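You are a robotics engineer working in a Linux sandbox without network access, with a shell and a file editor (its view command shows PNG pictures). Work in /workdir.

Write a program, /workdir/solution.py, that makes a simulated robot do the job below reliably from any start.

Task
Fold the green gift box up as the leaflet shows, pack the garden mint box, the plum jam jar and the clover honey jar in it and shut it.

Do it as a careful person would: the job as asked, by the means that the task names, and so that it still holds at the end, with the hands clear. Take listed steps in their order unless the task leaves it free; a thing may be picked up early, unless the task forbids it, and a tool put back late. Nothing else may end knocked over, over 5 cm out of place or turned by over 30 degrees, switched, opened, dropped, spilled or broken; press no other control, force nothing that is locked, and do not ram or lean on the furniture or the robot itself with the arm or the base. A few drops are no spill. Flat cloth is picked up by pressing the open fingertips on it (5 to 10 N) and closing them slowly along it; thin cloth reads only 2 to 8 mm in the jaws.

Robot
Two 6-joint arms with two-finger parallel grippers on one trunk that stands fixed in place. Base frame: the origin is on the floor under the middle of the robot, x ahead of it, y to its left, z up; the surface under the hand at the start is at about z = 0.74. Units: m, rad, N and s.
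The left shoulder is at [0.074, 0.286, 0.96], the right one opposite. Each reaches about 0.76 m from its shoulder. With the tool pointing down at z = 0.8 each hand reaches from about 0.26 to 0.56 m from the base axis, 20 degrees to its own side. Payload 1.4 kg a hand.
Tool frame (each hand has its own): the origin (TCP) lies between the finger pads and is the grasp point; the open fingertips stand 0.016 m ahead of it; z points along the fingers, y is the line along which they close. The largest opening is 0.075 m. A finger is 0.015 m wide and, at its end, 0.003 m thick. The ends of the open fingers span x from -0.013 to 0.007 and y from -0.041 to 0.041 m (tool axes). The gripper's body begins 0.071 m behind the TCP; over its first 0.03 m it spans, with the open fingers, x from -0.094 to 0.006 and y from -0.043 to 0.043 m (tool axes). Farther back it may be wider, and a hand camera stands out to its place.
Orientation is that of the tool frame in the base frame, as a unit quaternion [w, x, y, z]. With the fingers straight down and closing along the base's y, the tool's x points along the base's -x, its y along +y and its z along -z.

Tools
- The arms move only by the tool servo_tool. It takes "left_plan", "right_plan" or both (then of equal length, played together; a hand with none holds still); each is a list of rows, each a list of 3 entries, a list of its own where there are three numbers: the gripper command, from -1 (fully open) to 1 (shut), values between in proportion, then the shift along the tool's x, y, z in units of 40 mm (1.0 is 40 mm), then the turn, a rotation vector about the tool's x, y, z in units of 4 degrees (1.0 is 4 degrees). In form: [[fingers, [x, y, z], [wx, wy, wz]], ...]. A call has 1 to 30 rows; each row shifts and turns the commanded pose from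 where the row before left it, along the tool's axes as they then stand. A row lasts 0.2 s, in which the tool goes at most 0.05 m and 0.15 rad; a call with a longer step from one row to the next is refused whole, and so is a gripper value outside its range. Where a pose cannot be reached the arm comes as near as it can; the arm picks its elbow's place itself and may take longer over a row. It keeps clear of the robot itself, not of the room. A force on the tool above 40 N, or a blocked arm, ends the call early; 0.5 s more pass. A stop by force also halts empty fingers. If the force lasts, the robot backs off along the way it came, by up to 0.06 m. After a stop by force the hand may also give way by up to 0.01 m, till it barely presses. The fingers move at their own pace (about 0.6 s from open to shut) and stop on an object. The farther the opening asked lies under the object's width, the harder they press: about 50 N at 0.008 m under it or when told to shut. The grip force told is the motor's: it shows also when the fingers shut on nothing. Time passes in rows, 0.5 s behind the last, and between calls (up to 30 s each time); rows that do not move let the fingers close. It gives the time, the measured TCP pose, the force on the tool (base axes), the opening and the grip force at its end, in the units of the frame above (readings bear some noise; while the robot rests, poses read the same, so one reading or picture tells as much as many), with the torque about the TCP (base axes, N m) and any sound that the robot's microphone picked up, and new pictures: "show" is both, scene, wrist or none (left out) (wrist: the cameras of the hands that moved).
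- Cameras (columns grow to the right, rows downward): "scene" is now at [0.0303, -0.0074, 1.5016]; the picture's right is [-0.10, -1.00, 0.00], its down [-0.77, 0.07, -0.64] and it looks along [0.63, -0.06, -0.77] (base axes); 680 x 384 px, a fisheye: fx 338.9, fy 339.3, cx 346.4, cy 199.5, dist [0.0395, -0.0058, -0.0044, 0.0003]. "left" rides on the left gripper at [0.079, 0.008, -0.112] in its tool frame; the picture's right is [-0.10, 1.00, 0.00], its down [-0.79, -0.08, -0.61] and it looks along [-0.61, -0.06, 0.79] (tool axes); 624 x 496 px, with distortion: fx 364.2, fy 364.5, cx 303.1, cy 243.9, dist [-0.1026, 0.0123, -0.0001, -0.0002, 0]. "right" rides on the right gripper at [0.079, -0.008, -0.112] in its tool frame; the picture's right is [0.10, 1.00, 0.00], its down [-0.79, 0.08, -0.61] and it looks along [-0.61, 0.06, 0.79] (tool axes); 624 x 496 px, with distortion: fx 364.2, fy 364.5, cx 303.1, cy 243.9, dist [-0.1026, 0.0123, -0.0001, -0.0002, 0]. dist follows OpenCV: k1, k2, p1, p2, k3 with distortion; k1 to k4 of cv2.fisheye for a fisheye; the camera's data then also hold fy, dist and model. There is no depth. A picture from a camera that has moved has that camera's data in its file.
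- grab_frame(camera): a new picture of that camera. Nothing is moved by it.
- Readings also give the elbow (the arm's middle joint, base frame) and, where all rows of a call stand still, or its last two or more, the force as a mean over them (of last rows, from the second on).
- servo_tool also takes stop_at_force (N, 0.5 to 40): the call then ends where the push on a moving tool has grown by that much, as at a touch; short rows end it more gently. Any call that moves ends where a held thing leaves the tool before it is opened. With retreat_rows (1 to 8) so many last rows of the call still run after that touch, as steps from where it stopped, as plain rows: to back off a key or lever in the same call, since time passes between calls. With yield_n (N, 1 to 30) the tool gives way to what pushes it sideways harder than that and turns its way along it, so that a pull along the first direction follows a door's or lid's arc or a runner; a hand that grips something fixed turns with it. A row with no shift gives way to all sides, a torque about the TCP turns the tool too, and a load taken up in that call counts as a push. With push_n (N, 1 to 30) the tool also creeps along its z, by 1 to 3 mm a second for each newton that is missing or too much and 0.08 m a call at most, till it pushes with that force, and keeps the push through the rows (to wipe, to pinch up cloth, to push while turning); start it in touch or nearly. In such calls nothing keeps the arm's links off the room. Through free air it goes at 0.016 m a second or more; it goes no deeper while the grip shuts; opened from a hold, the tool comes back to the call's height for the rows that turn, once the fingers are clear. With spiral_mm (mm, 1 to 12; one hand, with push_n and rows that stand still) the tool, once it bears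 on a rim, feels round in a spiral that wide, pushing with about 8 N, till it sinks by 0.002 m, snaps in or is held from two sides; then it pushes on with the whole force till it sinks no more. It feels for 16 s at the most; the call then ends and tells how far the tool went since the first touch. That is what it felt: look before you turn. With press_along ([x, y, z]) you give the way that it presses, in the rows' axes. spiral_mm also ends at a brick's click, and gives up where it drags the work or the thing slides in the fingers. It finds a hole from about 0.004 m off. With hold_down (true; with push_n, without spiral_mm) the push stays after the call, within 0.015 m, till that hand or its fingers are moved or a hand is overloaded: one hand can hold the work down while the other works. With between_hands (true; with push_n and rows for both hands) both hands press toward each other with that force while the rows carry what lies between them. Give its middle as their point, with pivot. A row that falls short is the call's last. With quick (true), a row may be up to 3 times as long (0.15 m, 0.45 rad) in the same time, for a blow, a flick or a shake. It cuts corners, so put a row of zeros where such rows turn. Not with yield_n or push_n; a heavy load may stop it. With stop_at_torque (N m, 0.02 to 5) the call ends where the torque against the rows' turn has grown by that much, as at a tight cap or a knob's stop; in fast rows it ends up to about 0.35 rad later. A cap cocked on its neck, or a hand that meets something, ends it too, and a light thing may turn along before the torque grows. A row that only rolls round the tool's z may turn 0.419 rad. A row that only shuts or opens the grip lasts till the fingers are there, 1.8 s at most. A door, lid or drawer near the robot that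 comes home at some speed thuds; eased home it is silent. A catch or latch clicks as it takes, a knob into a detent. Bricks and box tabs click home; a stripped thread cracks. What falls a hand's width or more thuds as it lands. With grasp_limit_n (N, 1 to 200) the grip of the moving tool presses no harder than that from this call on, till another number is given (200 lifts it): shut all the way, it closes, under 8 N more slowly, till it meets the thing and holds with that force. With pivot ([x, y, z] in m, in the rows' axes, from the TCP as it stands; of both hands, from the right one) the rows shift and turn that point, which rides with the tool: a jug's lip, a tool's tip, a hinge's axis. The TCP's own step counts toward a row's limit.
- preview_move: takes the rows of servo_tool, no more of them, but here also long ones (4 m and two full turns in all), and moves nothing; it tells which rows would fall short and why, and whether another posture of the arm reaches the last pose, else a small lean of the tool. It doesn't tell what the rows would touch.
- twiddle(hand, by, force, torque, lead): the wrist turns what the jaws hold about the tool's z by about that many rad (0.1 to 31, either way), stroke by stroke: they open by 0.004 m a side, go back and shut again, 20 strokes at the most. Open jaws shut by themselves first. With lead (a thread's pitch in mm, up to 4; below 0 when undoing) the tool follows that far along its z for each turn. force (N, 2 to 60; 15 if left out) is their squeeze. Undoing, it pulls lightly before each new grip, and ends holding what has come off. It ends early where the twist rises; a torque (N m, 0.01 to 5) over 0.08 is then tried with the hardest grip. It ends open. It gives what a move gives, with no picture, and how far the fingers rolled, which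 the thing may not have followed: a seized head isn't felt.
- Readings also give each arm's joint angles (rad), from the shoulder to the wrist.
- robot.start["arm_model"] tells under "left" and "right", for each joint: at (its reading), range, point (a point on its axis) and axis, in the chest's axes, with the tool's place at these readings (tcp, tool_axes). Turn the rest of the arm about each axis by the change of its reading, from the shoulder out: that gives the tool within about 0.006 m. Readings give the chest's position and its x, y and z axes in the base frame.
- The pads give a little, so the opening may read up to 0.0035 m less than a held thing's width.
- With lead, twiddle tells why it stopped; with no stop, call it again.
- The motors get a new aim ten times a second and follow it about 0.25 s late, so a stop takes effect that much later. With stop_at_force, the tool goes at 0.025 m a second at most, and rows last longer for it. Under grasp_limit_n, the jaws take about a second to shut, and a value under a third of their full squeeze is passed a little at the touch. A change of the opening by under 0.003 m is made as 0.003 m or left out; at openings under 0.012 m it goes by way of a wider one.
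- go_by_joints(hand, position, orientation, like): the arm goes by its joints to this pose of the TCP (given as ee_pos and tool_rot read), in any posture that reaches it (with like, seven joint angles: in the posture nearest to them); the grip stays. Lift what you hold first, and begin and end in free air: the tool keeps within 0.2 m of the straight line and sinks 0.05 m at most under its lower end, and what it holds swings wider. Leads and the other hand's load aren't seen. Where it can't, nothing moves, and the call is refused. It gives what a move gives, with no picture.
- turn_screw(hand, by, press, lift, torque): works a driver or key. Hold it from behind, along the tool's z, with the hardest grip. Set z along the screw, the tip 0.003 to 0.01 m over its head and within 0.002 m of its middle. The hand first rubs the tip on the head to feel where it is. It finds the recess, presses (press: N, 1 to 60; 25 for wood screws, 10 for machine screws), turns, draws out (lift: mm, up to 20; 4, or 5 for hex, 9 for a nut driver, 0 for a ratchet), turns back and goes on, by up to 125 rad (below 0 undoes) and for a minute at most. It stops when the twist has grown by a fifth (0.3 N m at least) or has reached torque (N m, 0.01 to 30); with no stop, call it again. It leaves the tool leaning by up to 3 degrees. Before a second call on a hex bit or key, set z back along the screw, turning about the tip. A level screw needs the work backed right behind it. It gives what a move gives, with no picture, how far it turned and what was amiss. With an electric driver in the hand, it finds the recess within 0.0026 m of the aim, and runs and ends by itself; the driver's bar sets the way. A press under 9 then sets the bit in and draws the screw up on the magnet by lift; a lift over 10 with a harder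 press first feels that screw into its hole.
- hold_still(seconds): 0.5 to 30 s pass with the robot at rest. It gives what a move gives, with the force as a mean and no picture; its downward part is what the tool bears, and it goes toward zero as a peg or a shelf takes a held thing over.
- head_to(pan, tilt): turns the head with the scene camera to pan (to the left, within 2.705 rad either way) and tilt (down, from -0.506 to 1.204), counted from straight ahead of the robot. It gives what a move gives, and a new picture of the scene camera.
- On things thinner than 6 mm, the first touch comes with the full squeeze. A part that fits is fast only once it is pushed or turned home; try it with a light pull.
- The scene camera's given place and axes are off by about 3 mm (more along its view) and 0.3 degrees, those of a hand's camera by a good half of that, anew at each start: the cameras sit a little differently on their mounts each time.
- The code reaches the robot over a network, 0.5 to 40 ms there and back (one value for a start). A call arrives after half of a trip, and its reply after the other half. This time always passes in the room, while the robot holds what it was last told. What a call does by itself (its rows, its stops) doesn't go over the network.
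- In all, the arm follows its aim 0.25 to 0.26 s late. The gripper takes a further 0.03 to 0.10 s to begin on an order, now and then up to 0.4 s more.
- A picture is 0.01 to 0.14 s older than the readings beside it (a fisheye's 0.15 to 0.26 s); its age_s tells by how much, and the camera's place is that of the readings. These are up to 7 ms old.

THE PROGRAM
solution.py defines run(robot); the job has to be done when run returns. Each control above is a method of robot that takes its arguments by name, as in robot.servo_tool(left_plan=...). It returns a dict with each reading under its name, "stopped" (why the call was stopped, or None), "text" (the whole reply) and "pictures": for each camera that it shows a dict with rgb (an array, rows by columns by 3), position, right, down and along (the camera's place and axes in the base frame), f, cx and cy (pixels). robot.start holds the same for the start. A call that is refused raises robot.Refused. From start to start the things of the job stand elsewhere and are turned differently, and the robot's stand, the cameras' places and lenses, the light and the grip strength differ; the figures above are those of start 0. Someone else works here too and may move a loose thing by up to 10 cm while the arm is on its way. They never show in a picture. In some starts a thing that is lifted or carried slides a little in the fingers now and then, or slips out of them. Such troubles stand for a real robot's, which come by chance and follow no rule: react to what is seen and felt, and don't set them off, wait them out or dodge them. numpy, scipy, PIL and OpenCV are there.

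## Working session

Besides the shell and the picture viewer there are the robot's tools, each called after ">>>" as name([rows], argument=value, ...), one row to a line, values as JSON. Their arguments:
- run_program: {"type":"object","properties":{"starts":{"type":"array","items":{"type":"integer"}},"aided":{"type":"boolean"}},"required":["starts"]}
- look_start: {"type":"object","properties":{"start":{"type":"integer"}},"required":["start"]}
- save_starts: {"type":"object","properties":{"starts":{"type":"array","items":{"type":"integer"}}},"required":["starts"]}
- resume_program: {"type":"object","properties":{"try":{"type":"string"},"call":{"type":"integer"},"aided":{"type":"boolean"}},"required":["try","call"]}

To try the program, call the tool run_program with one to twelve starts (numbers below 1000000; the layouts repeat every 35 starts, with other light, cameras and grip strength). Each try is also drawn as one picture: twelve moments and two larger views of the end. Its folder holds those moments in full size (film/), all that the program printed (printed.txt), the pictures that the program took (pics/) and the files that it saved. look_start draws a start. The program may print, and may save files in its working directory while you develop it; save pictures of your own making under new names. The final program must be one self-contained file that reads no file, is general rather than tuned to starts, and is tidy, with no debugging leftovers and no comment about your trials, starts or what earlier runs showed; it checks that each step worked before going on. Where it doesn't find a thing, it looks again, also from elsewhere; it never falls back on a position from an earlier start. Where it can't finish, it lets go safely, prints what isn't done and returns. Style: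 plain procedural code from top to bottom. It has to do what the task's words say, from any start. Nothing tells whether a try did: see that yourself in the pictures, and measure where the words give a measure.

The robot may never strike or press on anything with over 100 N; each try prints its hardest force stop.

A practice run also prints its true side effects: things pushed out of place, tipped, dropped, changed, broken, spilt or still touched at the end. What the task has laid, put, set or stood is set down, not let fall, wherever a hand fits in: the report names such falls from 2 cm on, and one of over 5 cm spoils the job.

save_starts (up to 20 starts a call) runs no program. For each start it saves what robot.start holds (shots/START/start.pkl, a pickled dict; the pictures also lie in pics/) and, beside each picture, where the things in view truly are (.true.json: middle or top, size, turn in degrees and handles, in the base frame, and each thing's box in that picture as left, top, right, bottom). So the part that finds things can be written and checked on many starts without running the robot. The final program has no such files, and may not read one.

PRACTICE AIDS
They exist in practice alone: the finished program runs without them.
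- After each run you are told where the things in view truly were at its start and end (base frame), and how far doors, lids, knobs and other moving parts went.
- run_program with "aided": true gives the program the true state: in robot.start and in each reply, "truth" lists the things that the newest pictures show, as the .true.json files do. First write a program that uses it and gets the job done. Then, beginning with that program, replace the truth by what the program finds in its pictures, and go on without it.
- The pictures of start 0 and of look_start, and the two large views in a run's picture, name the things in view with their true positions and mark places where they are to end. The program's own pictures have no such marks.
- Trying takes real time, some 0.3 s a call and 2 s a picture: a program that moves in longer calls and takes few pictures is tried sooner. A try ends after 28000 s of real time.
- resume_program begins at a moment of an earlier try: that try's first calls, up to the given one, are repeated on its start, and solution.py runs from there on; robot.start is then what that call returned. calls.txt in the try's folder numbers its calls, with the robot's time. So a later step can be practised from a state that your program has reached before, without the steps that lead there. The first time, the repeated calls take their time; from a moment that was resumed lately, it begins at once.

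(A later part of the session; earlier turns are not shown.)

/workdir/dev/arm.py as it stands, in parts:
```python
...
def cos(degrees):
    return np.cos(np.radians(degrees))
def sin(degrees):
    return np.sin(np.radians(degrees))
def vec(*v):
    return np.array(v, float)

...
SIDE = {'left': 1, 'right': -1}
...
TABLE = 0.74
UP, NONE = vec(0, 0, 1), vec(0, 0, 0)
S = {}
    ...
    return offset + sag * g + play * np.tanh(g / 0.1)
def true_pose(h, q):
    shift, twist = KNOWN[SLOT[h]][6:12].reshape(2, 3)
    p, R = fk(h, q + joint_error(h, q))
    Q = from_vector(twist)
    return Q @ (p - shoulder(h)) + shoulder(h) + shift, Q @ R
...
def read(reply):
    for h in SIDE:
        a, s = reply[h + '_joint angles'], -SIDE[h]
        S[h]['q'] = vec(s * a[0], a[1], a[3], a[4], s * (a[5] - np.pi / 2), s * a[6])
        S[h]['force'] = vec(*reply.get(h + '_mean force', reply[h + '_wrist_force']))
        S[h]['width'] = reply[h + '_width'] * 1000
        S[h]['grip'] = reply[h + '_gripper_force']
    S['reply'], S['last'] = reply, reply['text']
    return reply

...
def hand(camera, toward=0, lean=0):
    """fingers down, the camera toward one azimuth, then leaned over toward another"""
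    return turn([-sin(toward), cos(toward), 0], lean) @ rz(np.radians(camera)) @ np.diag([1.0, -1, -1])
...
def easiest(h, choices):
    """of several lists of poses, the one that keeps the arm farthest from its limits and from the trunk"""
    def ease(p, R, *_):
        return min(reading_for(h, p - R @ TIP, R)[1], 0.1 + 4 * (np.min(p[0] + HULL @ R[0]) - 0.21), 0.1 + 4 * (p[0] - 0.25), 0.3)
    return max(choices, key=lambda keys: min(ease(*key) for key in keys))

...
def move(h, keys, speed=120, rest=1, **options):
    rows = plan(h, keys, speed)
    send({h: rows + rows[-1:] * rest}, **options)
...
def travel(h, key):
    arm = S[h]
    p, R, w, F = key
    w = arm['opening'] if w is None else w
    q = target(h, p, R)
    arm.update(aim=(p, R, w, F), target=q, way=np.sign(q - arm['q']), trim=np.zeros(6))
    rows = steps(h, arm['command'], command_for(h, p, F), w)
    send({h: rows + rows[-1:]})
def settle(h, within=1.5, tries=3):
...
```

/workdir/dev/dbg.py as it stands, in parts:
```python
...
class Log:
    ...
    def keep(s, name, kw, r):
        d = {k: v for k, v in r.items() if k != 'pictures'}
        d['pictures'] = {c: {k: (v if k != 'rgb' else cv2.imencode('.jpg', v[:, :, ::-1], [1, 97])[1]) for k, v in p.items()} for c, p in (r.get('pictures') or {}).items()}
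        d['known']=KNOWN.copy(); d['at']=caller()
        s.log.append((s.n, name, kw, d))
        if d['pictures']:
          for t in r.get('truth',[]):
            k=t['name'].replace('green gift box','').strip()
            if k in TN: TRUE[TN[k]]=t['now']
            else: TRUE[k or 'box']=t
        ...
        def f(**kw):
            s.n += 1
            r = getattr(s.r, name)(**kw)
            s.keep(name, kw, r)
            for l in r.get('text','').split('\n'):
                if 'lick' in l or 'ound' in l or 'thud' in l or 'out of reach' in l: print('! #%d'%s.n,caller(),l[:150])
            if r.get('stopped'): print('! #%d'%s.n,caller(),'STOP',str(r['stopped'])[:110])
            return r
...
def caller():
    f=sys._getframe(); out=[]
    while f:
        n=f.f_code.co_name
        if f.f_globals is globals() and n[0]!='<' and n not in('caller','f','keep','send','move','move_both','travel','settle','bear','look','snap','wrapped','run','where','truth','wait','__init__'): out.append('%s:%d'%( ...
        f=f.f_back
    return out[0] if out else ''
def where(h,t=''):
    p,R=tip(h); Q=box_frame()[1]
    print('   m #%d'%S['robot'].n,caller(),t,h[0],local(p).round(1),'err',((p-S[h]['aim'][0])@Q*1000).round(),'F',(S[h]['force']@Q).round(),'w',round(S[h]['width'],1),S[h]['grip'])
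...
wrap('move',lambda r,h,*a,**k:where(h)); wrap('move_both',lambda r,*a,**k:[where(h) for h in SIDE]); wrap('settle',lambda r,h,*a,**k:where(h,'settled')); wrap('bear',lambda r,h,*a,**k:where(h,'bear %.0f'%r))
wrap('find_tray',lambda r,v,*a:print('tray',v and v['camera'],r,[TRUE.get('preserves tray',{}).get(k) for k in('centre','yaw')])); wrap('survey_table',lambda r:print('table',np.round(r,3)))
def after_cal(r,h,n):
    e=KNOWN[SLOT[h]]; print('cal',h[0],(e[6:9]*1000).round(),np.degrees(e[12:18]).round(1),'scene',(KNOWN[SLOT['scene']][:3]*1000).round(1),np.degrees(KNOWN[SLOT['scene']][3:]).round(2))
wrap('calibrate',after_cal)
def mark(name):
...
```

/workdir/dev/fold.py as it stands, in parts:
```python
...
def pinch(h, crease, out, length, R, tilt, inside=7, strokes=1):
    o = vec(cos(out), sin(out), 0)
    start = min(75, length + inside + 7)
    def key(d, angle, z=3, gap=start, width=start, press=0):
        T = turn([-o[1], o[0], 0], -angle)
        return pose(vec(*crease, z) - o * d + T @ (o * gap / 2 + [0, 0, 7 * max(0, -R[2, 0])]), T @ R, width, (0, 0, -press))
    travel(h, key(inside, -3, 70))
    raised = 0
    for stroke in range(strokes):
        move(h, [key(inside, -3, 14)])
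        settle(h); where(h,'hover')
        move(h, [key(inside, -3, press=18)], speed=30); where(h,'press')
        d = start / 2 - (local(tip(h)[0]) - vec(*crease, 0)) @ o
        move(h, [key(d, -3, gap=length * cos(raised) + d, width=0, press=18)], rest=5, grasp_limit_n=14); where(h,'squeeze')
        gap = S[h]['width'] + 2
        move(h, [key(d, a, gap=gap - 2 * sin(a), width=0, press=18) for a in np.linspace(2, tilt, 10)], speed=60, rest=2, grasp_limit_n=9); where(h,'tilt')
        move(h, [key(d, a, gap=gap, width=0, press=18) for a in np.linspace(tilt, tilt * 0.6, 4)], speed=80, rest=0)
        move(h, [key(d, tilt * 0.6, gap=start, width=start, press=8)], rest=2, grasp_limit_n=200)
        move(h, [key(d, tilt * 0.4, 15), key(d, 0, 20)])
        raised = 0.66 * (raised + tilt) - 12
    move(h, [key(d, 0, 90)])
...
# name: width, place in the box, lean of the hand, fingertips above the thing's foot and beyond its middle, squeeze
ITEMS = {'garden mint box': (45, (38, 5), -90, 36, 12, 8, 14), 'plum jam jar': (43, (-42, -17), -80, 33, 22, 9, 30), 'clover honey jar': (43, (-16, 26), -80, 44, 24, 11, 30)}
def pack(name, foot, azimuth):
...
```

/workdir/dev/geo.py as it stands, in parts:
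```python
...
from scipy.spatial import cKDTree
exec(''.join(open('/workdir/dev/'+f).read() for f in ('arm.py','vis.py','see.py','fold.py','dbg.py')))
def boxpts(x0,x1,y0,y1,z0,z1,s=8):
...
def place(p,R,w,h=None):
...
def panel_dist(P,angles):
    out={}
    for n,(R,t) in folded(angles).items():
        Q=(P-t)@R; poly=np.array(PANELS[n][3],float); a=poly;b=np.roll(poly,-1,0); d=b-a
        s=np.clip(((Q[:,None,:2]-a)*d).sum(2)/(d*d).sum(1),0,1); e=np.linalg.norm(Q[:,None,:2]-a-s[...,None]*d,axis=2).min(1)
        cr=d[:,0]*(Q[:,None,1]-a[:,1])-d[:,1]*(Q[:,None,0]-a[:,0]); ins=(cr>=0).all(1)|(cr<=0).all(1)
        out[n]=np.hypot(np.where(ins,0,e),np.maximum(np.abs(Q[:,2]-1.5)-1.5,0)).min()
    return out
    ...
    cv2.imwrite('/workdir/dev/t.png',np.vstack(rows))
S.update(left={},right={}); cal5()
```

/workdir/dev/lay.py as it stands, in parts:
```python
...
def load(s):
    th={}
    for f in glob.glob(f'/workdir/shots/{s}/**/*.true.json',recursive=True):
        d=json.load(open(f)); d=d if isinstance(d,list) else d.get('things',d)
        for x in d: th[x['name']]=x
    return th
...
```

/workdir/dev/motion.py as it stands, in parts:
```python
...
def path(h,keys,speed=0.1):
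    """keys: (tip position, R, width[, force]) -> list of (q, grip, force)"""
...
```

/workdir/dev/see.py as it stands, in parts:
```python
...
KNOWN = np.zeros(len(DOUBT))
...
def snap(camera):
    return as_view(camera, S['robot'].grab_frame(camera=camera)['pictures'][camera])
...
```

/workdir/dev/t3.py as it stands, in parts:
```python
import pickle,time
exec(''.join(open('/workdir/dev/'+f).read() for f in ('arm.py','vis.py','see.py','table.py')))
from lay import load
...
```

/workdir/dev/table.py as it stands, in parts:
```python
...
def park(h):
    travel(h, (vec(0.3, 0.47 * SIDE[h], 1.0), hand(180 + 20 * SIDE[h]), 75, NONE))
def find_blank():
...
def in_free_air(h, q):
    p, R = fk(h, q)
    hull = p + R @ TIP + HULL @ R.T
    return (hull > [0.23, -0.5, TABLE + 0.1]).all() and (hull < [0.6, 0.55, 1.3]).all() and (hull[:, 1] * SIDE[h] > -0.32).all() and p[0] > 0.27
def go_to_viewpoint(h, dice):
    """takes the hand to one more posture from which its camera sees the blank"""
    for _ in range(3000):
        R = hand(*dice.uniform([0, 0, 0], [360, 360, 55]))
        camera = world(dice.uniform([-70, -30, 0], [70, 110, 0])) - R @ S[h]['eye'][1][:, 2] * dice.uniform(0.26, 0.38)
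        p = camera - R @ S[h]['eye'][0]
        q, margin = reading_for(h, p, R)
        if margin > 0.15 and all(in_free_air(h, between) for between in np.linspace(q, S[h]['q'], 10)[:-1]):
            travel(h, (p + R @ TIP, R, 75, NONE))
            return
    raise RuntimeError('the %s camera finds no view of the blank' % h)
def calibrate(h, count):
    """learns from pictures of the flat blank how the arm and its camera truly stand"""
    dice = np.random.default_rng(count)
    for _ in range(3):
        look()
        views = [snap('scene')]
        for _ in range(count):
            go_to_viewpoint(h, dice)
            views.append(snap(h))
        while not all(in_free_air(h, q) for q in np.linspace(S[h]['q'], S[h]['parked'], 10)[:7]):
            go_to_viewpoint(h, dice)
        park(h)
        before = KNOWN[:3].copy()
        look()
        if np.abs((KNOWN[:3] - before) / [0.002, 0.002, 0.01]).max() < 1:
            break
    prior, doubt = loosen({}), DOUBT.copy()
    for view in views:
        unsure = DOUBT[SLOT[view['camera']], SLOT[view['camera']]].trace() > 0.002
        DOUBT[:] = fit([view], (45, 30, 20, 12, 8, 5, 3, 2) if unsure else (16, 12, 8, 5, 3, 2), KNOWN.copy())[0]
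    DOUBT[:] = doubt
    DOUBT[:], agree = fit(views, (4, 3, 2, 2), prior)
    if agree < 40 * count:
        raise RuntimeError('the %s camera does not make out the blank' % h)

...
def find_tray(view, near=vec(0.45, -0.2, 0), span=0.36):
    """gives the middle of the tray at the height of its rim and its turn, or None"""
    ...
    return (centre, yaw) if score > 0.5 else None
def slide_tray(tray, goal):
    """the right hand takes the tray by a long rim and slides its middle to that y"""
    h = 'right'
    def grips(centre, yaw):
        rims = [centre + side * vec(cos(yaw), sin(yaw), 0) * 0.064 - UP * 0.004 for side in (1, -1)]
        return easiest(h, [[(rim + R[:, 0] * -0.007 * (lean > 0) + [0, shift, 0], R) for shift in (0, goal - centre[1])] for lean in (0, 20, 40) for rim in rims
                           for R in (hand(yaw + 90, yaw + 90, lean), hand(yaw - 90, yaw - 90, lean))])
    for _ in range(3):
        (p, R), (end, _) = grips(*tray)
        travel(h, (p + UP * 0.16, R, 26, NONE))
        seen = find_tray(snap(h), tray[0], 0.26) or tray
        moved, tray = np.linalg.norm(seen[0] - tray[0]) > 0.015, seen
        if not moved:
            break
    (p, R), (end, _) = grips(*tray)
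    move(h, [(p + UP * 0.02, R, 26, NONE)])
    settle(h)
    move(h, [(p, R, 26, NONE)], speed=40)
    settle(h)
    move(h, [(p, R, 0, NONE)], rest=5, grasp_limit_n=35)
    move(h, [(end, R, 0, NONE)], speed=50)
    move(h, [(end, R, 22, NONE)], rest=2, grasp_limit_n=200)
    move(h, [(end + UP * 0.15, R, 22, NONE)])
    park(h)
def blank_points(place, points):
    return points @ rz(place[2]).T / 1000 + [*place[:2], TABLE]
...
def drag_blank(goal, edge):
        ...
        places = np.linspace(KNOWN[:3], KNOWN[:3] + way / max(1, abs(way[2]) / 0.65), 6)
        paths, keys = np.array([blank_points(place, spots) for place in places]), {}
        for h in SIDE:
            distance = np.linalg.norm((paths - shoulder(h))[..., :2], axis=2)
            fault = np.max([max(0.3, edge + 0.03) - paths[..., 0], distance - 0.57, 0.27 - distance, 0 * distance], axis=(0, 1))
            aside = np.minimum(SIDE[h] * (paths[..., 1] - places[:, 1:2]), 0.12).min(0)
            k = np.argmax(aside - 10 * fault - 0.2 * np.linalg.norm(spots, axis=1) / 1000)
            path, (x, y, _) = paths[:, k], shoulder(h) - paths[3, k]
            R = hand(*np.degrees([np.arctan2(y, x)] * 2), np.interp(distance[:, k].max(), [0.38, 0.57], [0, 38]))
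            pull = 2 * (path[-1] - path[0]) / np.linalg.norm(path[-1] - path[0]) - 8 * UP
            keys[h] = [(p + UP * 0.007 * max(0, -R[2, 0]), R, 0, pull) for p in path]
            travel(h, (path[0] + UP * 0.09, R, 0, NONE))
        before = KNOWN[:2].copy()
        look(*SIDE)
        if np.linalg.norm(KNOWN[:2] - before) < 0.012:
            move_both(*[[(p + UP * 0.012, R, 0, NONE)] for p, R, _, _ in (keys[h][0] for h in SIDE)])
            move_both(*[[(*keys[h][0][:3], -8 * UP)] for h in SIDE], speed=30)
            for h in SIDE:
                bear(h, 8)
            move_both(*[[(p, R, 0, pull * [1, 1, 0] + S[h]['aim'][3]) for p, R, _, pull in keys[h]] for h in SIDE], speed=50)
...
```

```bash
cd /workdir/dev; sed -i "s/for f in ('arm.py','vis.py','see.py','fold.py','dbg.py')))/for f in ('arm.py','vis.py','see.py')))/; s/^S.update(left={},right={}); cal5()/S.update(left={},right={}); KNOWN[:3]=0.37,0.17,-1.5/" geo.py
cat > chk.py <<'E'
# dry run against an ideal robot: chk.py [starts...]
import sys,numpy as np,pickle,geo,io,contextlib
from lay import load
EDGE=dict(zip(range(35),[22,19,22,22,19,19,32,19,27,19,22,32,19,22,27,19,27,22,22,22,22,27,19,27,22,32,27,22,32,32,32,22,19,32,19]))
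src=open('/workdir/solution.py').read().split('\nRESUME=')[0]
def dry(st,hits):
    G={}; exec(src,G); S=G['S']; K=G['KNOWN']; last={}; th=load(st); T={}
    P=np.array([th[n]['centre'] for n in('garden mint box','clover honey jar','plum jam jar')]) if 'plum jam jar' in th and 'clover honey jar' in th and 'garden mint box' in th else None
    if 'preserves tray' in th: c,yaw=np.array(th['preserves tray']['centre']),th['preserves tray']['yaw']
    else: c,yaw=P[1].copy(),np.degrees(np.arctan2(*(P[0]-P[2])[1::-1]))+90
    c[2]=.751; T.update(c=c,yaw=yaw,gone=set())
    def items():
        d=np.array([-np.sin(np.radians(yaw)),np.cos(np.radians(yaw)),0]); s=np.sign((th['garden mint box']['centre']-c)@d) if 'garden mint box' in th else 1
        return {n:T['c']+d*.083*k*s for n,k in(('garden mint box',1),('clover honey jar',0),('plum jam jar',-1))}
    def note(k,d):
        fr=sys._getframe(); names=[]
        while fr:
            if fr.f_code.co_filename=='<string>' and fr.f_code.co_name not in('f','plan','move','send','run','target','settle','move_both','wrapped','<listcomp>','<lambda>'): names.append('%s:%d'%(fr.f_code.co_name,fr.f_lineno-fr.f_code.co_firstlineno))
            fr=fr.f_back
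        w='<'.join(names[:2]); h=hits.setdefault(w,{}); h[k]=min(h.get(k,(999,0)),(d,st))
    def check(h,q):
        p,R=G['true_pose'](h,q); O,Q=G['box_frame'](); geo.KNOWN[:]=K
        Pp=last[h]={k:v for k,v in geo.place(G['local'](p+R@G['TIP']),Q.T@R,S[h]['opening'],h).items()}; o='left' if h=='right' else 'right'
        Wd={k:O+X@Q.T/1000 for k,X in Pp.items()}; last[h]=np.vstack(list(Wd.values()))[::3]
        m=np.minimum(q-G['Q_LOW'],G['Q_HIGH']-q)
        if m.min()<.07: note(h[0]+'.q%d'%(m.argmin()+1),np.degrees(m.min()))
        if q[2]<.55: note(h[0]+'.far',np.degrees(q[2]))
        fr=sys._getframe(); tr=False
        while fr: tr|=fr.f_code.co_name=='travel'; fr=fr.f_back
        ang={n:G['angle'](n) for n in G['NAMES'][1:]}
        for k,X in Pp.items():
            W=Wd[k]
            if k[0]!='f' or tr:
                if X[:,2].min()<8: note(h[0]+'.'+k+'/table',X[:,2].min())
                if X[:,2].min()<260:
                  for n,d in geo.panel_dist(X[::2],ang).items():
                    if d<10: note(h[0]+'.'+k+'/'+n,d)
            for n,ci in items().items():
                d=np.hypot(np.maximum(np.linalg.norm((W-ci)[:,:2],axis=1)-.03,0),np.maximum(W[:,2]-.783,0)).min()*1000
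                if d<8 and n not in T['gone'] and n!=T.get('now'): note(h[0]+'.'+k+'/'+n[:5],d)
            if k not in('arm','motor') and W[np.abs(W[:,1])<.45,0].min(initial=1)<0.19: note(h[0]+'.'+k+'/BODY',W[:,0].min()*1000)
            d=(EDGE[st]/100+.45+(W[:,2]-.74)*.5-W[:,0])[(W[:,1]>-.05)&(W[:,2]<1.0)].min(initial=1)*1000
            if d<10: note(h[0]+'.'+k+'/leaflet',d)
        if o in last:
            d=geo.cKDTree(last[h]).query(last[o])[0].min()*1000
            if d<22: note('hands',d)
    st0=G['steps']; cnt=[0]
    def steps(h,q0,q1,w):
        r=st0(h,q0,q1,w); cnt[0]+=1
        if len(r)>2:
            for q,_ in r[::2]: check(h,q)
        elif cnt[0]%3==0: check(h,S[h]['target'])
        return r
    G['steps']=steps
    def find_blank(): b=th['green gift box']; K[:3]=*b['centre'][:2],np.radians(b['yaw'])
    def look(*h,expect={}): G['believe'](expect); return []
    def slide(tray,goal,f=G['slide_tray']): f(tray,goal); print(st,'tray shift %.2f to %.2f'%(goal-T['c'][1],goal),file=sys.stderr); T['c']=np.array([T['c'][0],goal,T['c'][2]])
    def find_item(name,*a,**k):
        T['now']=name; T['gone'].add(name)
        return (items()[name]*[1,1,0]+[0,0,.745],yaw)
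    G.update(find_blank=find_blank,look=look,snap=lambda c:{'camera':c},fit=lambda *a:(G['DOUBT'],9999),find_tray=lambda *a:(T['c'],yaw),slide_tray=slide,survey_table=lambda:(EDGE[st]/100,EDGE[st]/100+.47),find_item=find_item,truth=lambda *a:0)
    if FAST: G['calibrate']=lambda *a:0
    class Fake:
        Refused=Exception
        def __init__(s,st):
            s.start=dict(pickle.load(open(f'/workdir/shots/{st}/start.pkl','rb'))); s.d=dict(s.start,pictures={}); s.t=0; s.n=0
        def put(s,h,q):
            k=-G['SIDE'][h]; s.d[h+'_joint angles']=[k*q[0],q[1],0,q[2],q[3],k*q[4]+np.pi/2,k*q[5]]; check(h,q)
        def servo_tool(s,**k):
            for h in('left','right'):
                if h+'_plan' in k: s.put(h,S[h]['target']); n=len(k[h+'_plan']); s.d[h+'_width']=max(S[h]['opening'],0)/1000 or ({14:.062,9:.062}.get(k.get('grasp_limit_n'),.044 if T.get('now') else .003))
            s.t+=n*.2+.5; s.n+=1
            for h in('left','right'): s.d[h+'_wrist_force']=list(-S[h]['aim'][3])
            s.d['text']='click'
            return dict(s.d)
        def __getattr__(s,n): return lambda **k:dict(s.d)
    r=Fake(st); G['run'](r)
    return r.t,r.n
args=sys.argv[1:]; FAST='f' in args; starts=range(35) if 'all' in args else [int(a) for a in args if a.isdigit()] or [5]; hits={}
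for st in starts:
    t=dry(st,hits)
    if len(starts)<4: print(st,'sim time, calls',np.round(t))
for w,h in hits.items(): print(w,', '.join('%s %.0f@%d'%(k,*v) for k,v in h.items()))
E
./mk lay; time python3 chk.py all f 2>&1 | cut -c1-260
```

```text
5 tray shift -0.04 to -0.27
7 tray shift -0.10 to -0.25
9 tray shift -0.04 to -0.19
10 tray shift -0.05 to -0.22
11 tray shift -0.04 to -0.24
12 tray shift -0.02 to -0.18
15 tray shift -0.14 to -0.26
18 tray shift -0.02 to -0.22
20 tray shift -0.05 to -0.27
22 tray shift -0.16 to -0.24
25 tray shift -0.03 to -0.33
26 tray shift -0.21 to -0.24
27 tray shift -0.11 to -0.24
28 tray shift -0.13 to -0.26
29 tray shift -0.02 to -0.28
31 tray shift -0.02 to -0.22
32 tray shift -0.16 to -0.24
            ~^^^^^^^^^^^
  File "<string>", line 618, in slide_tray
  File "<string>", line 221, in travel
  File "<string>", line 125, in target
RuntimeError: a place is out of the right arm's reach

travel:6<park:1 l.q4 1@0, r.q4 1@0, r.cam/BODY 172@24, l.cam/BODY 185@17
travel:7<park:1 l.q4 2@0, r.q4 2@0
travel:6<drag_blank:21 r.q4 4@1
travel:6<slide_tray:9 r.q4 0@27, r.far 23@11
slide_tray:17<clear_the_way:13 r.f-/clove 7@28, r.f+/clove 7@18
slide_tray:20<clear_the_way:13 r.f-/clove 0@5, r.f+/clove 0@9, r.f-/plum  7@5, r.f+/garde 0@27, r.f+/plum  1@15, r.f-/garde 0@27
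slide_tray:21<clear_the_way:13 r.f+/clove 0@9, r.f-/clove 0@5, r.f-/plum  2@5, r.f+/garde 0@7, r.f+/plum  0@15, r.f-/garde 0@28
travel:7<slide_tray:9 r.q4 0@27, r.far 24@11
slide_tray:22<clear_the_way:13 r.f+/garde 0@27, r.f-/clove 7@31
real	1m7.614s
user	1m5.652s
sys	0m0.277s
```

```bash
cd /workdir/dev; python3 - <<'E'
s=open('table.py').read()
s=s.replace("travel(h, (vec(0.3, 0.47 * SIDE[h], 1.0), hand(180 + 20 * SIDE[h]), 75, NONE))","travel(h, (vec(0.34, 0.47 * SIDE[h], 0.96), hand(180 + 25 * SIDE[h], 180 + 30 * SIDE[h], 15), 75, NONE))")
a=s.index("    def grips(centre, yaw):"); b=s.index("def blank_points")
s=s[:a]+'''    def way(centre, yaw):
        choices = []
        for lean in (0, 20, 40):
            for side, along in ((1, 90), (1, -90), (-1, 90), (-1, -90)):
                R = hand(yaw + along, yaw + along, lean)
                p = centre + side * vec(cos(yaw), sin(yaw), 0) * 0.064 + UP * (0.007 * sin(lean) - 0.0045)
                end, off = p + [0, goal - centre[1], 0], UP * 0.07 - R[:, 2] * 0.05
                choices.append([(place, R, width, NONE) for place, width in ((p + off, 26), (p + UP * 0.02, 26), (p, 26), (p, 0), (end, 0), (end, 22), (end + off, 22))])
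        return easiest(h, choices)
    for _ in range(3):
        travel(h, way(*tray)[0])
        before, tray = tray[0], find_tray(snap(h), tray[0], 0.26) or tray
        if np.linalg.norm(tray[0] - before) < 0.015:
            break
    _, over, astride, grip, slid, opened, away = way(*tray)
    move(h, [over])
    settle(h)
    move(h, [astride], speed=40)
    settle(h)
    move(h, [grip], rest=5, grasp_limit_n=35)
    move(h, [slid], speed=50)
    move(h, [opened], rest=2, grasp_limit_n=200)
    move(h, [away])
    park(h)
'''+s[b:]
s=s.replace("travel(h, (path[0] + UP * 0.09, R, 0, NONE))","travel(h, (path[0] + UP * 0.08, R, 0, NONE))").replace("[0.38, 0.57], [0, 38]","[0.36, 0.57], [0, 40]")
open('table.py','w').write(s)
E
./mk lay; python3 chk.py all f 2>&1 | grep -v 'tray shift' | cut -c1-260; python3 chk.py 4 26 2>&1 | cut -c1-260
```

```text
slide_tray:20<clear_the_way:13 r.f-/clove 6@5, r.f+/clove 6@32
slide_tray:22<clear_the_way:13 r.f-/clove 6@5, r.f+/clove 6@32
slide_tray:23<clear_the_way:13 r.f-/clove 0@5, r.f+/clove 0@9, r.f-/plum  7@5, r.f+/garde 5@28, r.f+/plum  2@15, r.f-/garde 0@28
slide_tray:24<clear_the_way:13 r.f-/clove 0@5, r.f-/plum  2@5, r.f+/garde 0@7, r.f+/clove 2@10, r.f+/plum  0@15, r.f-/garde 0@28
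slide_tray:25<clear_the_way:13 r.f-/clove 0@5, r.f+/garde 2@7, r.f-/garde 4@28
travel:6<park:1 r.cam/BODY 169@24, l.cam/BODY 183@17
drag_blank:29<lay_out:12 r.cam/table 5@26
4 sim time, calls [137.  48.]
in lay_out
  File "<string>", line 1042, in wrapped
  File "<string>", line 547, in calibrate
  File "<string>", line 539, in go_to_viewpoint
RuntimeError: the right camera finds no view of the blank

26 sim time, calls [37. 15.]
```

```bash
cd /workdir/dev; python3 - <<'E'
s=open('table.py').read()
s=s.replace("(hull > [0.23, -0.5, TABLE + 0.1]).all() and (hull < [0.6, 0.55, 1.3]).all()","(hull > [0.21, -0.62, TABLE + 0.1]).all() and (hull < [0.6, 0.62, 1.3]).all()")
s=s.replace("dice.uniform([-70, -30, 0], [70, 110, 0])) - R @ S[h]['eye'][1][:, 2] * dice.uniform(0.26, 0.38)","dice.uniform([-110, -40, 0], [110, 150, 0])) - R @ S[h]['eye'][1][:, 2] * dice.uniform(0.25, 0.42)")
s=s.replace("S[h]['parked'], 10)[:7])","S[h]['parked'], 10)[1:-1])").replace("range(3000)","range(9000)")
open('table.py','w').write(s)
E
./mk lay; time python3 chk.py 4 26 32 33 7 2>&1 | grep -v slide_tray | cut -c1-260
```

```text
26 tray shift -0.21 to -0.24
32 tray shift -0.16 to -0.24
7 tray shift -0.10 to -0.25
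drag_blank:29<lay_out:12 r.cam/table 5@26
real	0m51.504s
user	0m50.607s
sys	0m0.091s
```

>>> run_program(starts=[7,26,29,20], aided=true)

```text
start 7: the program ran to its end; ended at 68 s after 46 calls; force stops 0; side effects: none; picture: runs/074_start7/film.png
truly, at the start (base frame, m): green gift box middle [0.343, 0.3, 0.741], turned -101.0 degrees; garden mint box middle [0.371, -0.236, 0.758], turned -172.0 degrees; green gift box inside top [0.346, 0.299, 0.743], turned -101.0 degrees; plum jam jar middle [0.348, -0.072, 0.764], turned -172.0 degrees; clover honey jar middle [0.36, -0.154, 0.764], turned -172.0 degrees; green gift box right inner wall middle [0.305, 0.104, 0.741], turned to 0.0 degrees (shut 90.0, open 0.0); green gift box right outer wall middle [0.318, 0.172, 0.741], turned to -0.0 degrees (shut 90.0, open 0.0); green gift box right front ear middle [0.232, 0.198, 0.741], turned to -0.0 degrees (shut 90.0, open 0.0); preserves tray middle [0.36, -0.156, 0.745], turned -172.0 degrees; green gift box right wall top middle [0.311, 0.138, 0.741], turned to 0.0 degrees (shut 90.0, open 0.0); green gift box front wall middle [0.254, 0.317, 0.741], turned to 0.0 degrees (shut 90.0, open 0.0); green gift box right back ear middle [0.407, 0.164, 0.741], turned to 0.0 degrees (shut 90.0, open 0.0); green gift box back wall middle [0.432, 0.283, 0.741], turned to -0.0 degrees (shut 90.0, open 0.0); green gift box right lid wing middle [0.498, 0.157, 0.741], turned to 0.0 degrees (shut 90.0, open 0.0); green gift box left front ear middle [0.278, 0.436, 0.741], turned to -0.0 degrees (shut 90.0, open 0.0); green gift box left outer wall middle [0.367, 0.428, 0.741], turned to -0.0 degrees (shut 90.0, open 0.0)
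truly, at the end (base frame, m): green gift box middle [0.343, 0.3, 0.741], turned -101.0 degrees; garden mint box middle [0.371, -0.236, 0.758], turned -172.0 degrees; green gift box inside top [0.346, 0.299, 0.743], turned -101.0 degrees; plum jam jar middle [0.348, -0.072, 0.764], turned -172.0 degrees; clover honey jar middle [0.36, -0.154, 0.764], turned -172.0 degrees; preserves tray middle [0.36, -0.156, 0.745], turned -172.0 degrees; green gift box left wall top middle [0.374, 0.462, 0.741], turned to 0.0 degrees (shut 90.0, open 0.0); green gift box left outer wall middle [0.367, 0.428, 0.741], turned to -0.0 degrees (shut 90.0, open 0.0); green gift box left inner wall middle [0.38, 0.495, 0.741], turned to 0.0 degrees (shut 90.0, open 0.0); green gift box left front ear middle [0.278, 0.436, 0.741], turned to -0.0 degrees (shut 90.0, open 0.0); green gift box left back ear middle [0.453, 0.402, 0.741], turned to 0.0 degrees (shut 90.0, open 0.0); green gift box front wall middle [0.254, 0.317, 0.741], turned to 0.0 degrees (shut 90.0, open 0.0); green gift box right inner wall middle [0.305, 0.104, 0.741], turned to 0.0 degrees (shut 90.0, open 0.0); green gift box back wall middle [0.432, 0.283, 0.741], turned to -0.0 degrees (shut 90.0, open 0.0); green gift box left lid wing middle [0.54, 0.374, 0.741], turned to 0.0 degrees (shut 90.0, open 0.0); green gift box right wall top middle [0.311, 0.138, 0.741], turned to 0.0 degrees (shut 90.0, open 0.0)
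truly, parts that move: green gift box right inner wall turns from 90 (shut) to 0 (open) degrees: 0 at the start, 0 to 0 on the way, 0 at the end; green gift box right outer wall turns from 90 (shut) to 0 (open) degrees: -0 at the start, -0 to -0 on the way, -0 at the end; green gift box right front ear turns from 90 (shut) to 0 (open) degrees: -0 at the start, -0 to -0 on the way, -0 at the end; green gift box right wall top turns from 90 (shut) to 0 (open) degrees: 0 at the start, 0 to 0 on the way, 0 at the end; green gift box front wall turns from 90 (shut) to 0 (open) degrees: 0 at the start, 0 to 0 on the way, 0 at the end; green gift box right back ear turns from 90 (shut) to 0 (open) degrees: 0 at the start, 0 to 0 on the way, 0 at the end; green gift box back wall turns from 90 (shut) to 0 (open) degrees: -0 at the start, -0 to -0 on the way, -0 at the end; green gift box right lid wing turns from 90 (shut) to 0 (open) degrees: 0 at the start, 0 to 0 on the way, 0 at the end
(h, point, R0 @ from_vector(v * t))
  File "solution.py", line 125, in target
    raise RuntimeError('a place is out of the %s arm\'s reach' % h)
RuntimeError: a place is out of the right arm's reach

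start 26: the program ran to its end; ended at 129 s after 95 calls; force stops 0; side effects: gift box left front ear is still touched; gift box right inner is still touched; picture: runs/074_start26/film.png
truly, at the start (base frame, m): green gift box middle [0.489, 0.353, 0.741], turned -135.0 degrees; garden mint box middle [0.372, 0.013, 0.758], turned 56.0 degrees; green gift box inside top [0.492, 0.35, 0.743], turned -135.0 degrees; plum jam jar middle [0.51, -0.08, 0.764], turned 56.0 degrees; clover honey jar middle [0.441, -0.033, 0.764], turned 56.0 degrees; green gift box right inner wall middle [0.35, 0.211, 0.741], turned to 0.0 degrees (shut 90.0, open 0.0); green gift box right wall top middle [0.374, 0.235, 0.741], turned to 0.0 degrees (shut 90.0, open 0.0); green gift box right front ear middle [0.341, 0.329, 0.741], turned to -0.0 degrees (shut 90.0, open 0.0); green gift box right outer wall middle [0.398, 0.26, 0.741], turned to -0.0 degrees (shut 90.0, open 0.0); green gift box right back ear middle [0.468, 0.204, 0.741], turned to 0.0 degrees (shut 90.0, open 0.0); green gift box front wall middle [0.425, 0.416, 0.741], turned to 0.0 degrees (shut 90.0, open 0.0); green gift box back wall middle [0.554, 0.289, 0.741], turned to -0.0 degrees (shut 90.0, open 0.0); green gift box right lid wing middle [0.54, 0.148, 0.741], turned to 0.0 degrees (shut 90.0, open 0.0); green gift box lid middle [0.617, 0.227, 0.741], turned to -0.0 degrees (shut 90.0, open 0.0); preserves tray middle [0.439, -0.032, 0.745], turned 56.0 degrees; green gift box left front ear middle [0.511, 0.502, 0.741], turned to -0.0 degrees (shut 90.0, open 0.0)
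truly, at the end (base frame, m): green gift box middle [0.49, 0.353, 0.742], turned -135.0 degrees; green gift box inside top [0.492, 0.35, 0.743], turned -135.0 degrees; plum jam jar middle [0.507, -0.085, 0.764], turned 56.0 degrees; green gift box right inner wall middle [0.35, 0.211, 0.741], turned to 0.0 degrees (shut 90.0, open 0.0); green gift box left front ear middle [0.511, 0.502, 0.741], turned to -0.0 degrees (shut 90.0, open 0.0); green gift box right wall top middle [0.374, 0.235, 0.741], turned to -0.0 degrees (shut 90.0, open 0.0); green gift box left outer wall middle [0.581, 0.445, 0.742], turned to 0.0 degrees (shut 90.0, open 0.0); green gift box right outer wall middle [0.398, 0.26, 0.742], turned to -0.0 degrees (shut 90.0, open 0.0); green gift box left wall top middle [0.605, 0.47, 0.742], turned to -0.0 degrees (shut 90.0, open 0.0); green gift box front wall middle [0.425, 0.416, 0.742], turned to 0.0 degrees (shut 90.0, open 0.0); green gift box right back ear middle [0.468, 0.204, 0.742], turned to -0.0 degrees (shut 90.0, open 0.0); green gift box left inner wall middle [0.629, 0.495, 0.742], turned to -0.0 degrees (shut 90.0, open 0.0); green gift box right front ear middle [0.341, 0.329, 0.742], turned to -0.0 degrees (shut 90.0, open 0.0); green gift box left back ear middle [0.638, 0.377, 0.742], turned to 0.0 degrees (shut 90.0, open 0.0); green gift box right lid wing middle [0.541, 0.148, 0.742], turned to -0.0 degrees (shut 90.0, open 0.0); green gift box back wall middle [0.554, 0.289, 0.742], turned to -0.0 degrees (shut 90.0, open 0.0)
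truly, parts that move: green gift box right inner wall turns from 90 (shut) to 0 (open) degrees: 0 at the start, 0 to 0 on the way, 0 at the end; green gift box right wall top turns from 90 (shut) to 0 (open) degrees: 0 at the start, 0 to 0 on the way, -0 at the end; green gift box right front ear turns from 90 (shut) to 0 (open) degrees: -0 at the start, -0 to -0 on the way, -0 at the end; green gift box right outer wall turns from 90 (shut) to 0 (open) degrees: -0 at the start, -0 to -0 on the way, -0 at the end; green gift box right back ear turns from 90 (shut) to 0 (open) degrees: 0 at the start, 0 to 0 on the way, -0 at the end; green gift box front wall turns from 90 (shut) to 0 (open) degrees: 0 at the start, 0 to 0 on the way, 0 at the end; green gift box back wall turns from 90 (shut) to 0 (open) degrees: -0 at the start, -0 to -0 on the way, -0 at the end; green gift box right lid wing turns from 90 (shut) to 0 (open) degrees: 0 at the start, 0 to 0 on the way, -0 at the end
           ~~~~~~~~~~~~^^
Refused: row 13 steps farther than a row can; nothing moved

start 29: the program ran to its end; ended at 84 s after 67 calls; force stops 0; side effects: gift box right side is still touched; gift box left side is still touched; picture: runs/074_start29/film.png
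truly, at the start (base frame, m): green gift box middle [0.492, 0.094, 0.741], turned -66.0 degrees; garden mint box middle [0.549, -0.234, 0.758], turned -75.0 degrees; green gift box inside top [0.496, 0.096, 0.743], turned -66.0 degrees; plum jam jar middle [0.388, -0.277, 0.764], turned -75.0 degrees; clover honey jar middle [0.469, -0.255, 0.764], turned -75.0 degrees; preserves tray middle [0.47, -0.255, 0.745], turned -75.0 degrees; green gift box front wall middle [0.409, 0.058, 0.741], turned to 0.0 degrees (shut 90.0, open 0.0); green gift box left front ear middle [0.362, 0.17, 0.741], turned to -0.0 degrees (shut 90.0, open 0.0); green gift box right front ear middle [0.459, -0.052, 0.741], turned to -0.0 degrees (shut 90.0, open 0.0); green gift box right inner wall middle [0.572, -0.088, 0.741], turned to 0.0 degrees (shut 90.0, open 0.0); green gift box right wall top middle [0.558, -0.057, 0.741], turned to 0.0 degrees (shut 90.0, open 0.0); green gift box left outer wall middle [0.44, 0.213, 0.741], turned to -0.0 degrees (shut 90.0, open 0.0); green gift box right outer wall middle [0.544, -0.025, 0.741], turned to -0.0 degrees (shut 90.0, open 0.0); green gift box left wall top middle [0.426, 0.245, 0.741], turned to 0.0 degrees (shut 90.0, open 0.0); green gift box left inner wall middle [0.413, 0.277, 0.741], turned to 0.0 degrees (shut 90.0, open 0.0); green gift box back wall middle [0.575, 0.131, 0.741], turned to -0.0 degrees (shut 90.0, open 0.0)
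truly, at the end (base frame, m): green gift box middle [0.492, 0.094, 0.741], turned -66.0 degrees; garden mint box middle [0.549, -0.242, 0.758], turned -75.0 degrees; green gift box inside top [0.496, 0.096, 0.743], turned -66.0 degrees; plum jam jar middle [0.389, -0.285, 0.764], turned -75.0 degrees; clover honey jar middle [0.469, -0.263, 0.764], turned -75.0 degrees; green gift box right front ear middle [0.459, -0.052, 0.742], turned to 0.0 degrees (shut 90.0, open 0.0); green gift box left outer wall middle [0.44, 0.213, 0.741], turned to -0.0 degrees (shut 90.0, open 0.0); green gift box left wall top middle [0.426, 0.245, 0.742], turned to 0.1 degrees (shut 90.0, open 0.0); green gift box right outer wall middle [0.544, -0.025, 0.741], turned to -0.0 degrees (shut 90.0, open 0.0); green gift box left back ear middle [0.526, 0.241, 0.742], turned to 0.0 degrees (shut 90.0, open 0.0); green gift box right wall top middle [0.558, -0.057, 0.742], turned to 0.1 degrees (shut 90.0, open 0.0); green gift box left inner wall middle [0.413, 0.277, 0.742], turned to -0.0 degrees (shut 90.0, open 0.0); green gift box right inner wall middle [0.572, -0.088, 0.742], turned to -0.0 degrees (shut 90.0, open 0.0); green gift box left front ear middle [0.362, 0.17, 0.742], turned to -0.0 degrees (shut 90.0, open 0.0); green gift box front wall middle [0.41, 0.058, 0.742], turned to 0.0 degrees (shut 90.0, open 0.0); green gift box back wall middle [0.575, 0.131, 0.741], turned to -0.0 degrees (shut 90.0, open 0.0)
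truly, parts that move: green gift box front wall turns from 90 (shut) to 0 (open) degrees: 0 at the start, 0 to 0 on the way, 0 at the end; green gift box left front ear turns from 90 (shut) to 0 (open) degrees: -0 at the start, -0 to -0 on the way, -0 at the end; green gift box right front ear turns from 90 (shut) to 0 (open) degrees: -0 at the start, -0 to -0 on the way, 0 at the end; green gift box right inner wall turns from 90 (shut) to 0 (open) degrees: 0 at the start, 0 to 0 on the way, -0 at the end; green gift box right wall top turns from 90 (shut) to 0 (open) degrees: 0 at the start, 0 to 0.1 on the way, 0.1 at the end; green gift box left outer wall turns from 90 (shut) to 0 (open) degrees: -0 at the start, -0 to -0 on the way, -0 at the end; green gift box right outer wall turns from 90 (shut) to 0 (open) degrees: -0 at the start, -0 to -0 on the way, -0 at the end; green gift box left wall top turns from 90 (shut) to 0 (open) degrees: 0 at the start, 0 to 0.1 on the way, 0.1 at the end
           ~~~~~~~~~~~~^^
Refused: row 16 steps farther than a row can; nothing moved

start 20: the program ran to its end; ended at 81 s after 68 calls; force stops 0; side effects: gift box right front ear is still touched; gift box left back ear is still touched; gift box left side is still touched; picture: runs/074_start20/film.png
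truly, at the start (base frame, m): green gift box middle [0.406, 0.081, 0.741], turned -40.0 degrees; garden mint box middle [0.464, -0.195, 0.758], turned -68.0 degrees; green gift box inside top [0.409, 0.084, 0.743], turned -40.0 degrees; plum jam jar middle [0.31, -0.257, 0.764], turned -68.0 degrees; clover honey jar middle [0.387, -0.226, 0.764], turned -68.0 degrees; green gift box left front ear middle [0.256, 0.091, 0.741], turned to -0.0 degrees (shut 90.0, open 0.0); preserves tray middle [0.389, -0.225, 0.745], turned -68.0 degrees; green gift box front wall middle [0.348, 0.012, 0.741], turned to 0.0 degrees (shut 90.0, open 0.0); green gift box left outer wall middle [0.307, 0.165, 0.741], turned to -0.0 degrees (shut 90.0, open 0.0); green gift box left wall top middle [0.28, 0.187, 0.741], turned to -0.0 degrees (shut 90.0, open 0.0); green gift box left inner wall middle [0.254, 0.209, 0.741], turned to 0.0 degrees (shut 90.0, open 0.0); green gift box right front ear middle [0.442, -0.065, 0.741], turned to -0.0 degrees (shut 90.0, open 0.0); green gift box left back ear middle [0.371, 0.227, 0.741], turned to 0.0 degrees (shut 90.0, open 0.0); green gift box back wall middle [0.465, 0.15, 0.741], turned to -0.0 degrees (shut 90.0, open 0.0); green gift box right outer wall middle [0.506, -0.003, 0.741], turned to -0.0 degrees (shut 90.0, open 0.0); green gift box right wall top middle [0.533, -0.025, 0.741], turned to 0.0 degrees (shut 90.0, open 0.0)
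truly, at the end (base frame, m): green gift box middle [0.406, 0.081, 0.741], turned -40.0 degrees; garden mint box middle [0.463, -0.221, 0.758], turned -68.0 degrees; green gift box inside top [0.409, 0.084, 0.743], turned -40.0 degrees; plum jam jar middle [0.309, -0.283, 0.764], turned -68.0 degrees; clover honey jar middle [0.386, -0.252, 0.764], turned -68.0 degrees; green gift box right front ear middle [0.442, -0.065, 0.741], turned to -0.0 degrees (shut 90.0, open 0.0); green gift box left back ear middle [0.371, 0.227, 0.741], turned to -0.0 degrees (shut 90.0, open 0.0); green gift box left outer wall middle [0.307, 0.165, 0.741], turned to -0.0 degrees (shut 90.0, open 0.0); green gift box left wall top middle [0.28, 0.187, 0.741], turned to 0.0 degrees (shut 90.0, open 0.0); green gift box right outer wall middle [0.506, -0.003, 0.742], turned to 0.0 degrees (shut 90.0, open 0.0); green gift box right wall top middle [0.533, -0.025, 0.742], turned to -0.0 degrees (shut 90.0, open 0.0); green gift box left inner wall middle [0.254, 0.209, 0.741], turned to 0.0 degrees (shut 90.0, open 0.0); green gift box right inner wall middle [0.559, -0.047, 0.742], turned to -0.0 degrees (shut 90.0, open 0.0); green gift box front wall middle [0.348, 0.012, 0.742], turned to 0.0 degrees (shut 90.0, open 0.0); green gift box left lid wing middle [0.438, 0.29, 0.742], turned to -0.0 degrees (shut 90.0, open 0.0); green gift box back wall middle [0.465, 0.15, 0.742], turned to 0.0 degrees (shut 90.0, open 0.0)
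truly, parts that move: green gift box left front ear turns from 90 (shut) to 0 (open) degrees: -0 at the start, -0 to -0 on the way, -0 at the end; green gift box front wall turns from 90 (shut) to 0 (open) degrees: 0 at the start, 0 to 0 on the way, 0 at the end; green gift box left outer wall turns from 90 (shut) to 0 (open) degrees: -0 at the start, -0 to -0 on the way, -0 at the end; green gift box left wall top turns from 90 (shut) to 0 (open) degrees: -0 at the start, -0 to -0 on the way, 0 at the end; green gift box left inner wall turns from 90 (shut) to 0 (open) degrees: 0 at the start, 0 to 0 on the way, 0 at the end; green gift box right front ear turns from 90 (shut) to 0 (open) degrees: -0 at the start, -0 to -0 on the way, -0 at the end; green gift box left back ear turns from 90 (shut) to 0 (open) degrees: 0 at the start, 0 to 0 on the way, -0 at the end; green gift box back wall turns from 90 (shut) to 0 (open) degrees: -0 at the start, -0 to -0 on the way, 0 at the end
           ~~~~~~~~~~~~^^
Refused: row 12 steps farther than a row can; nothing moved
```

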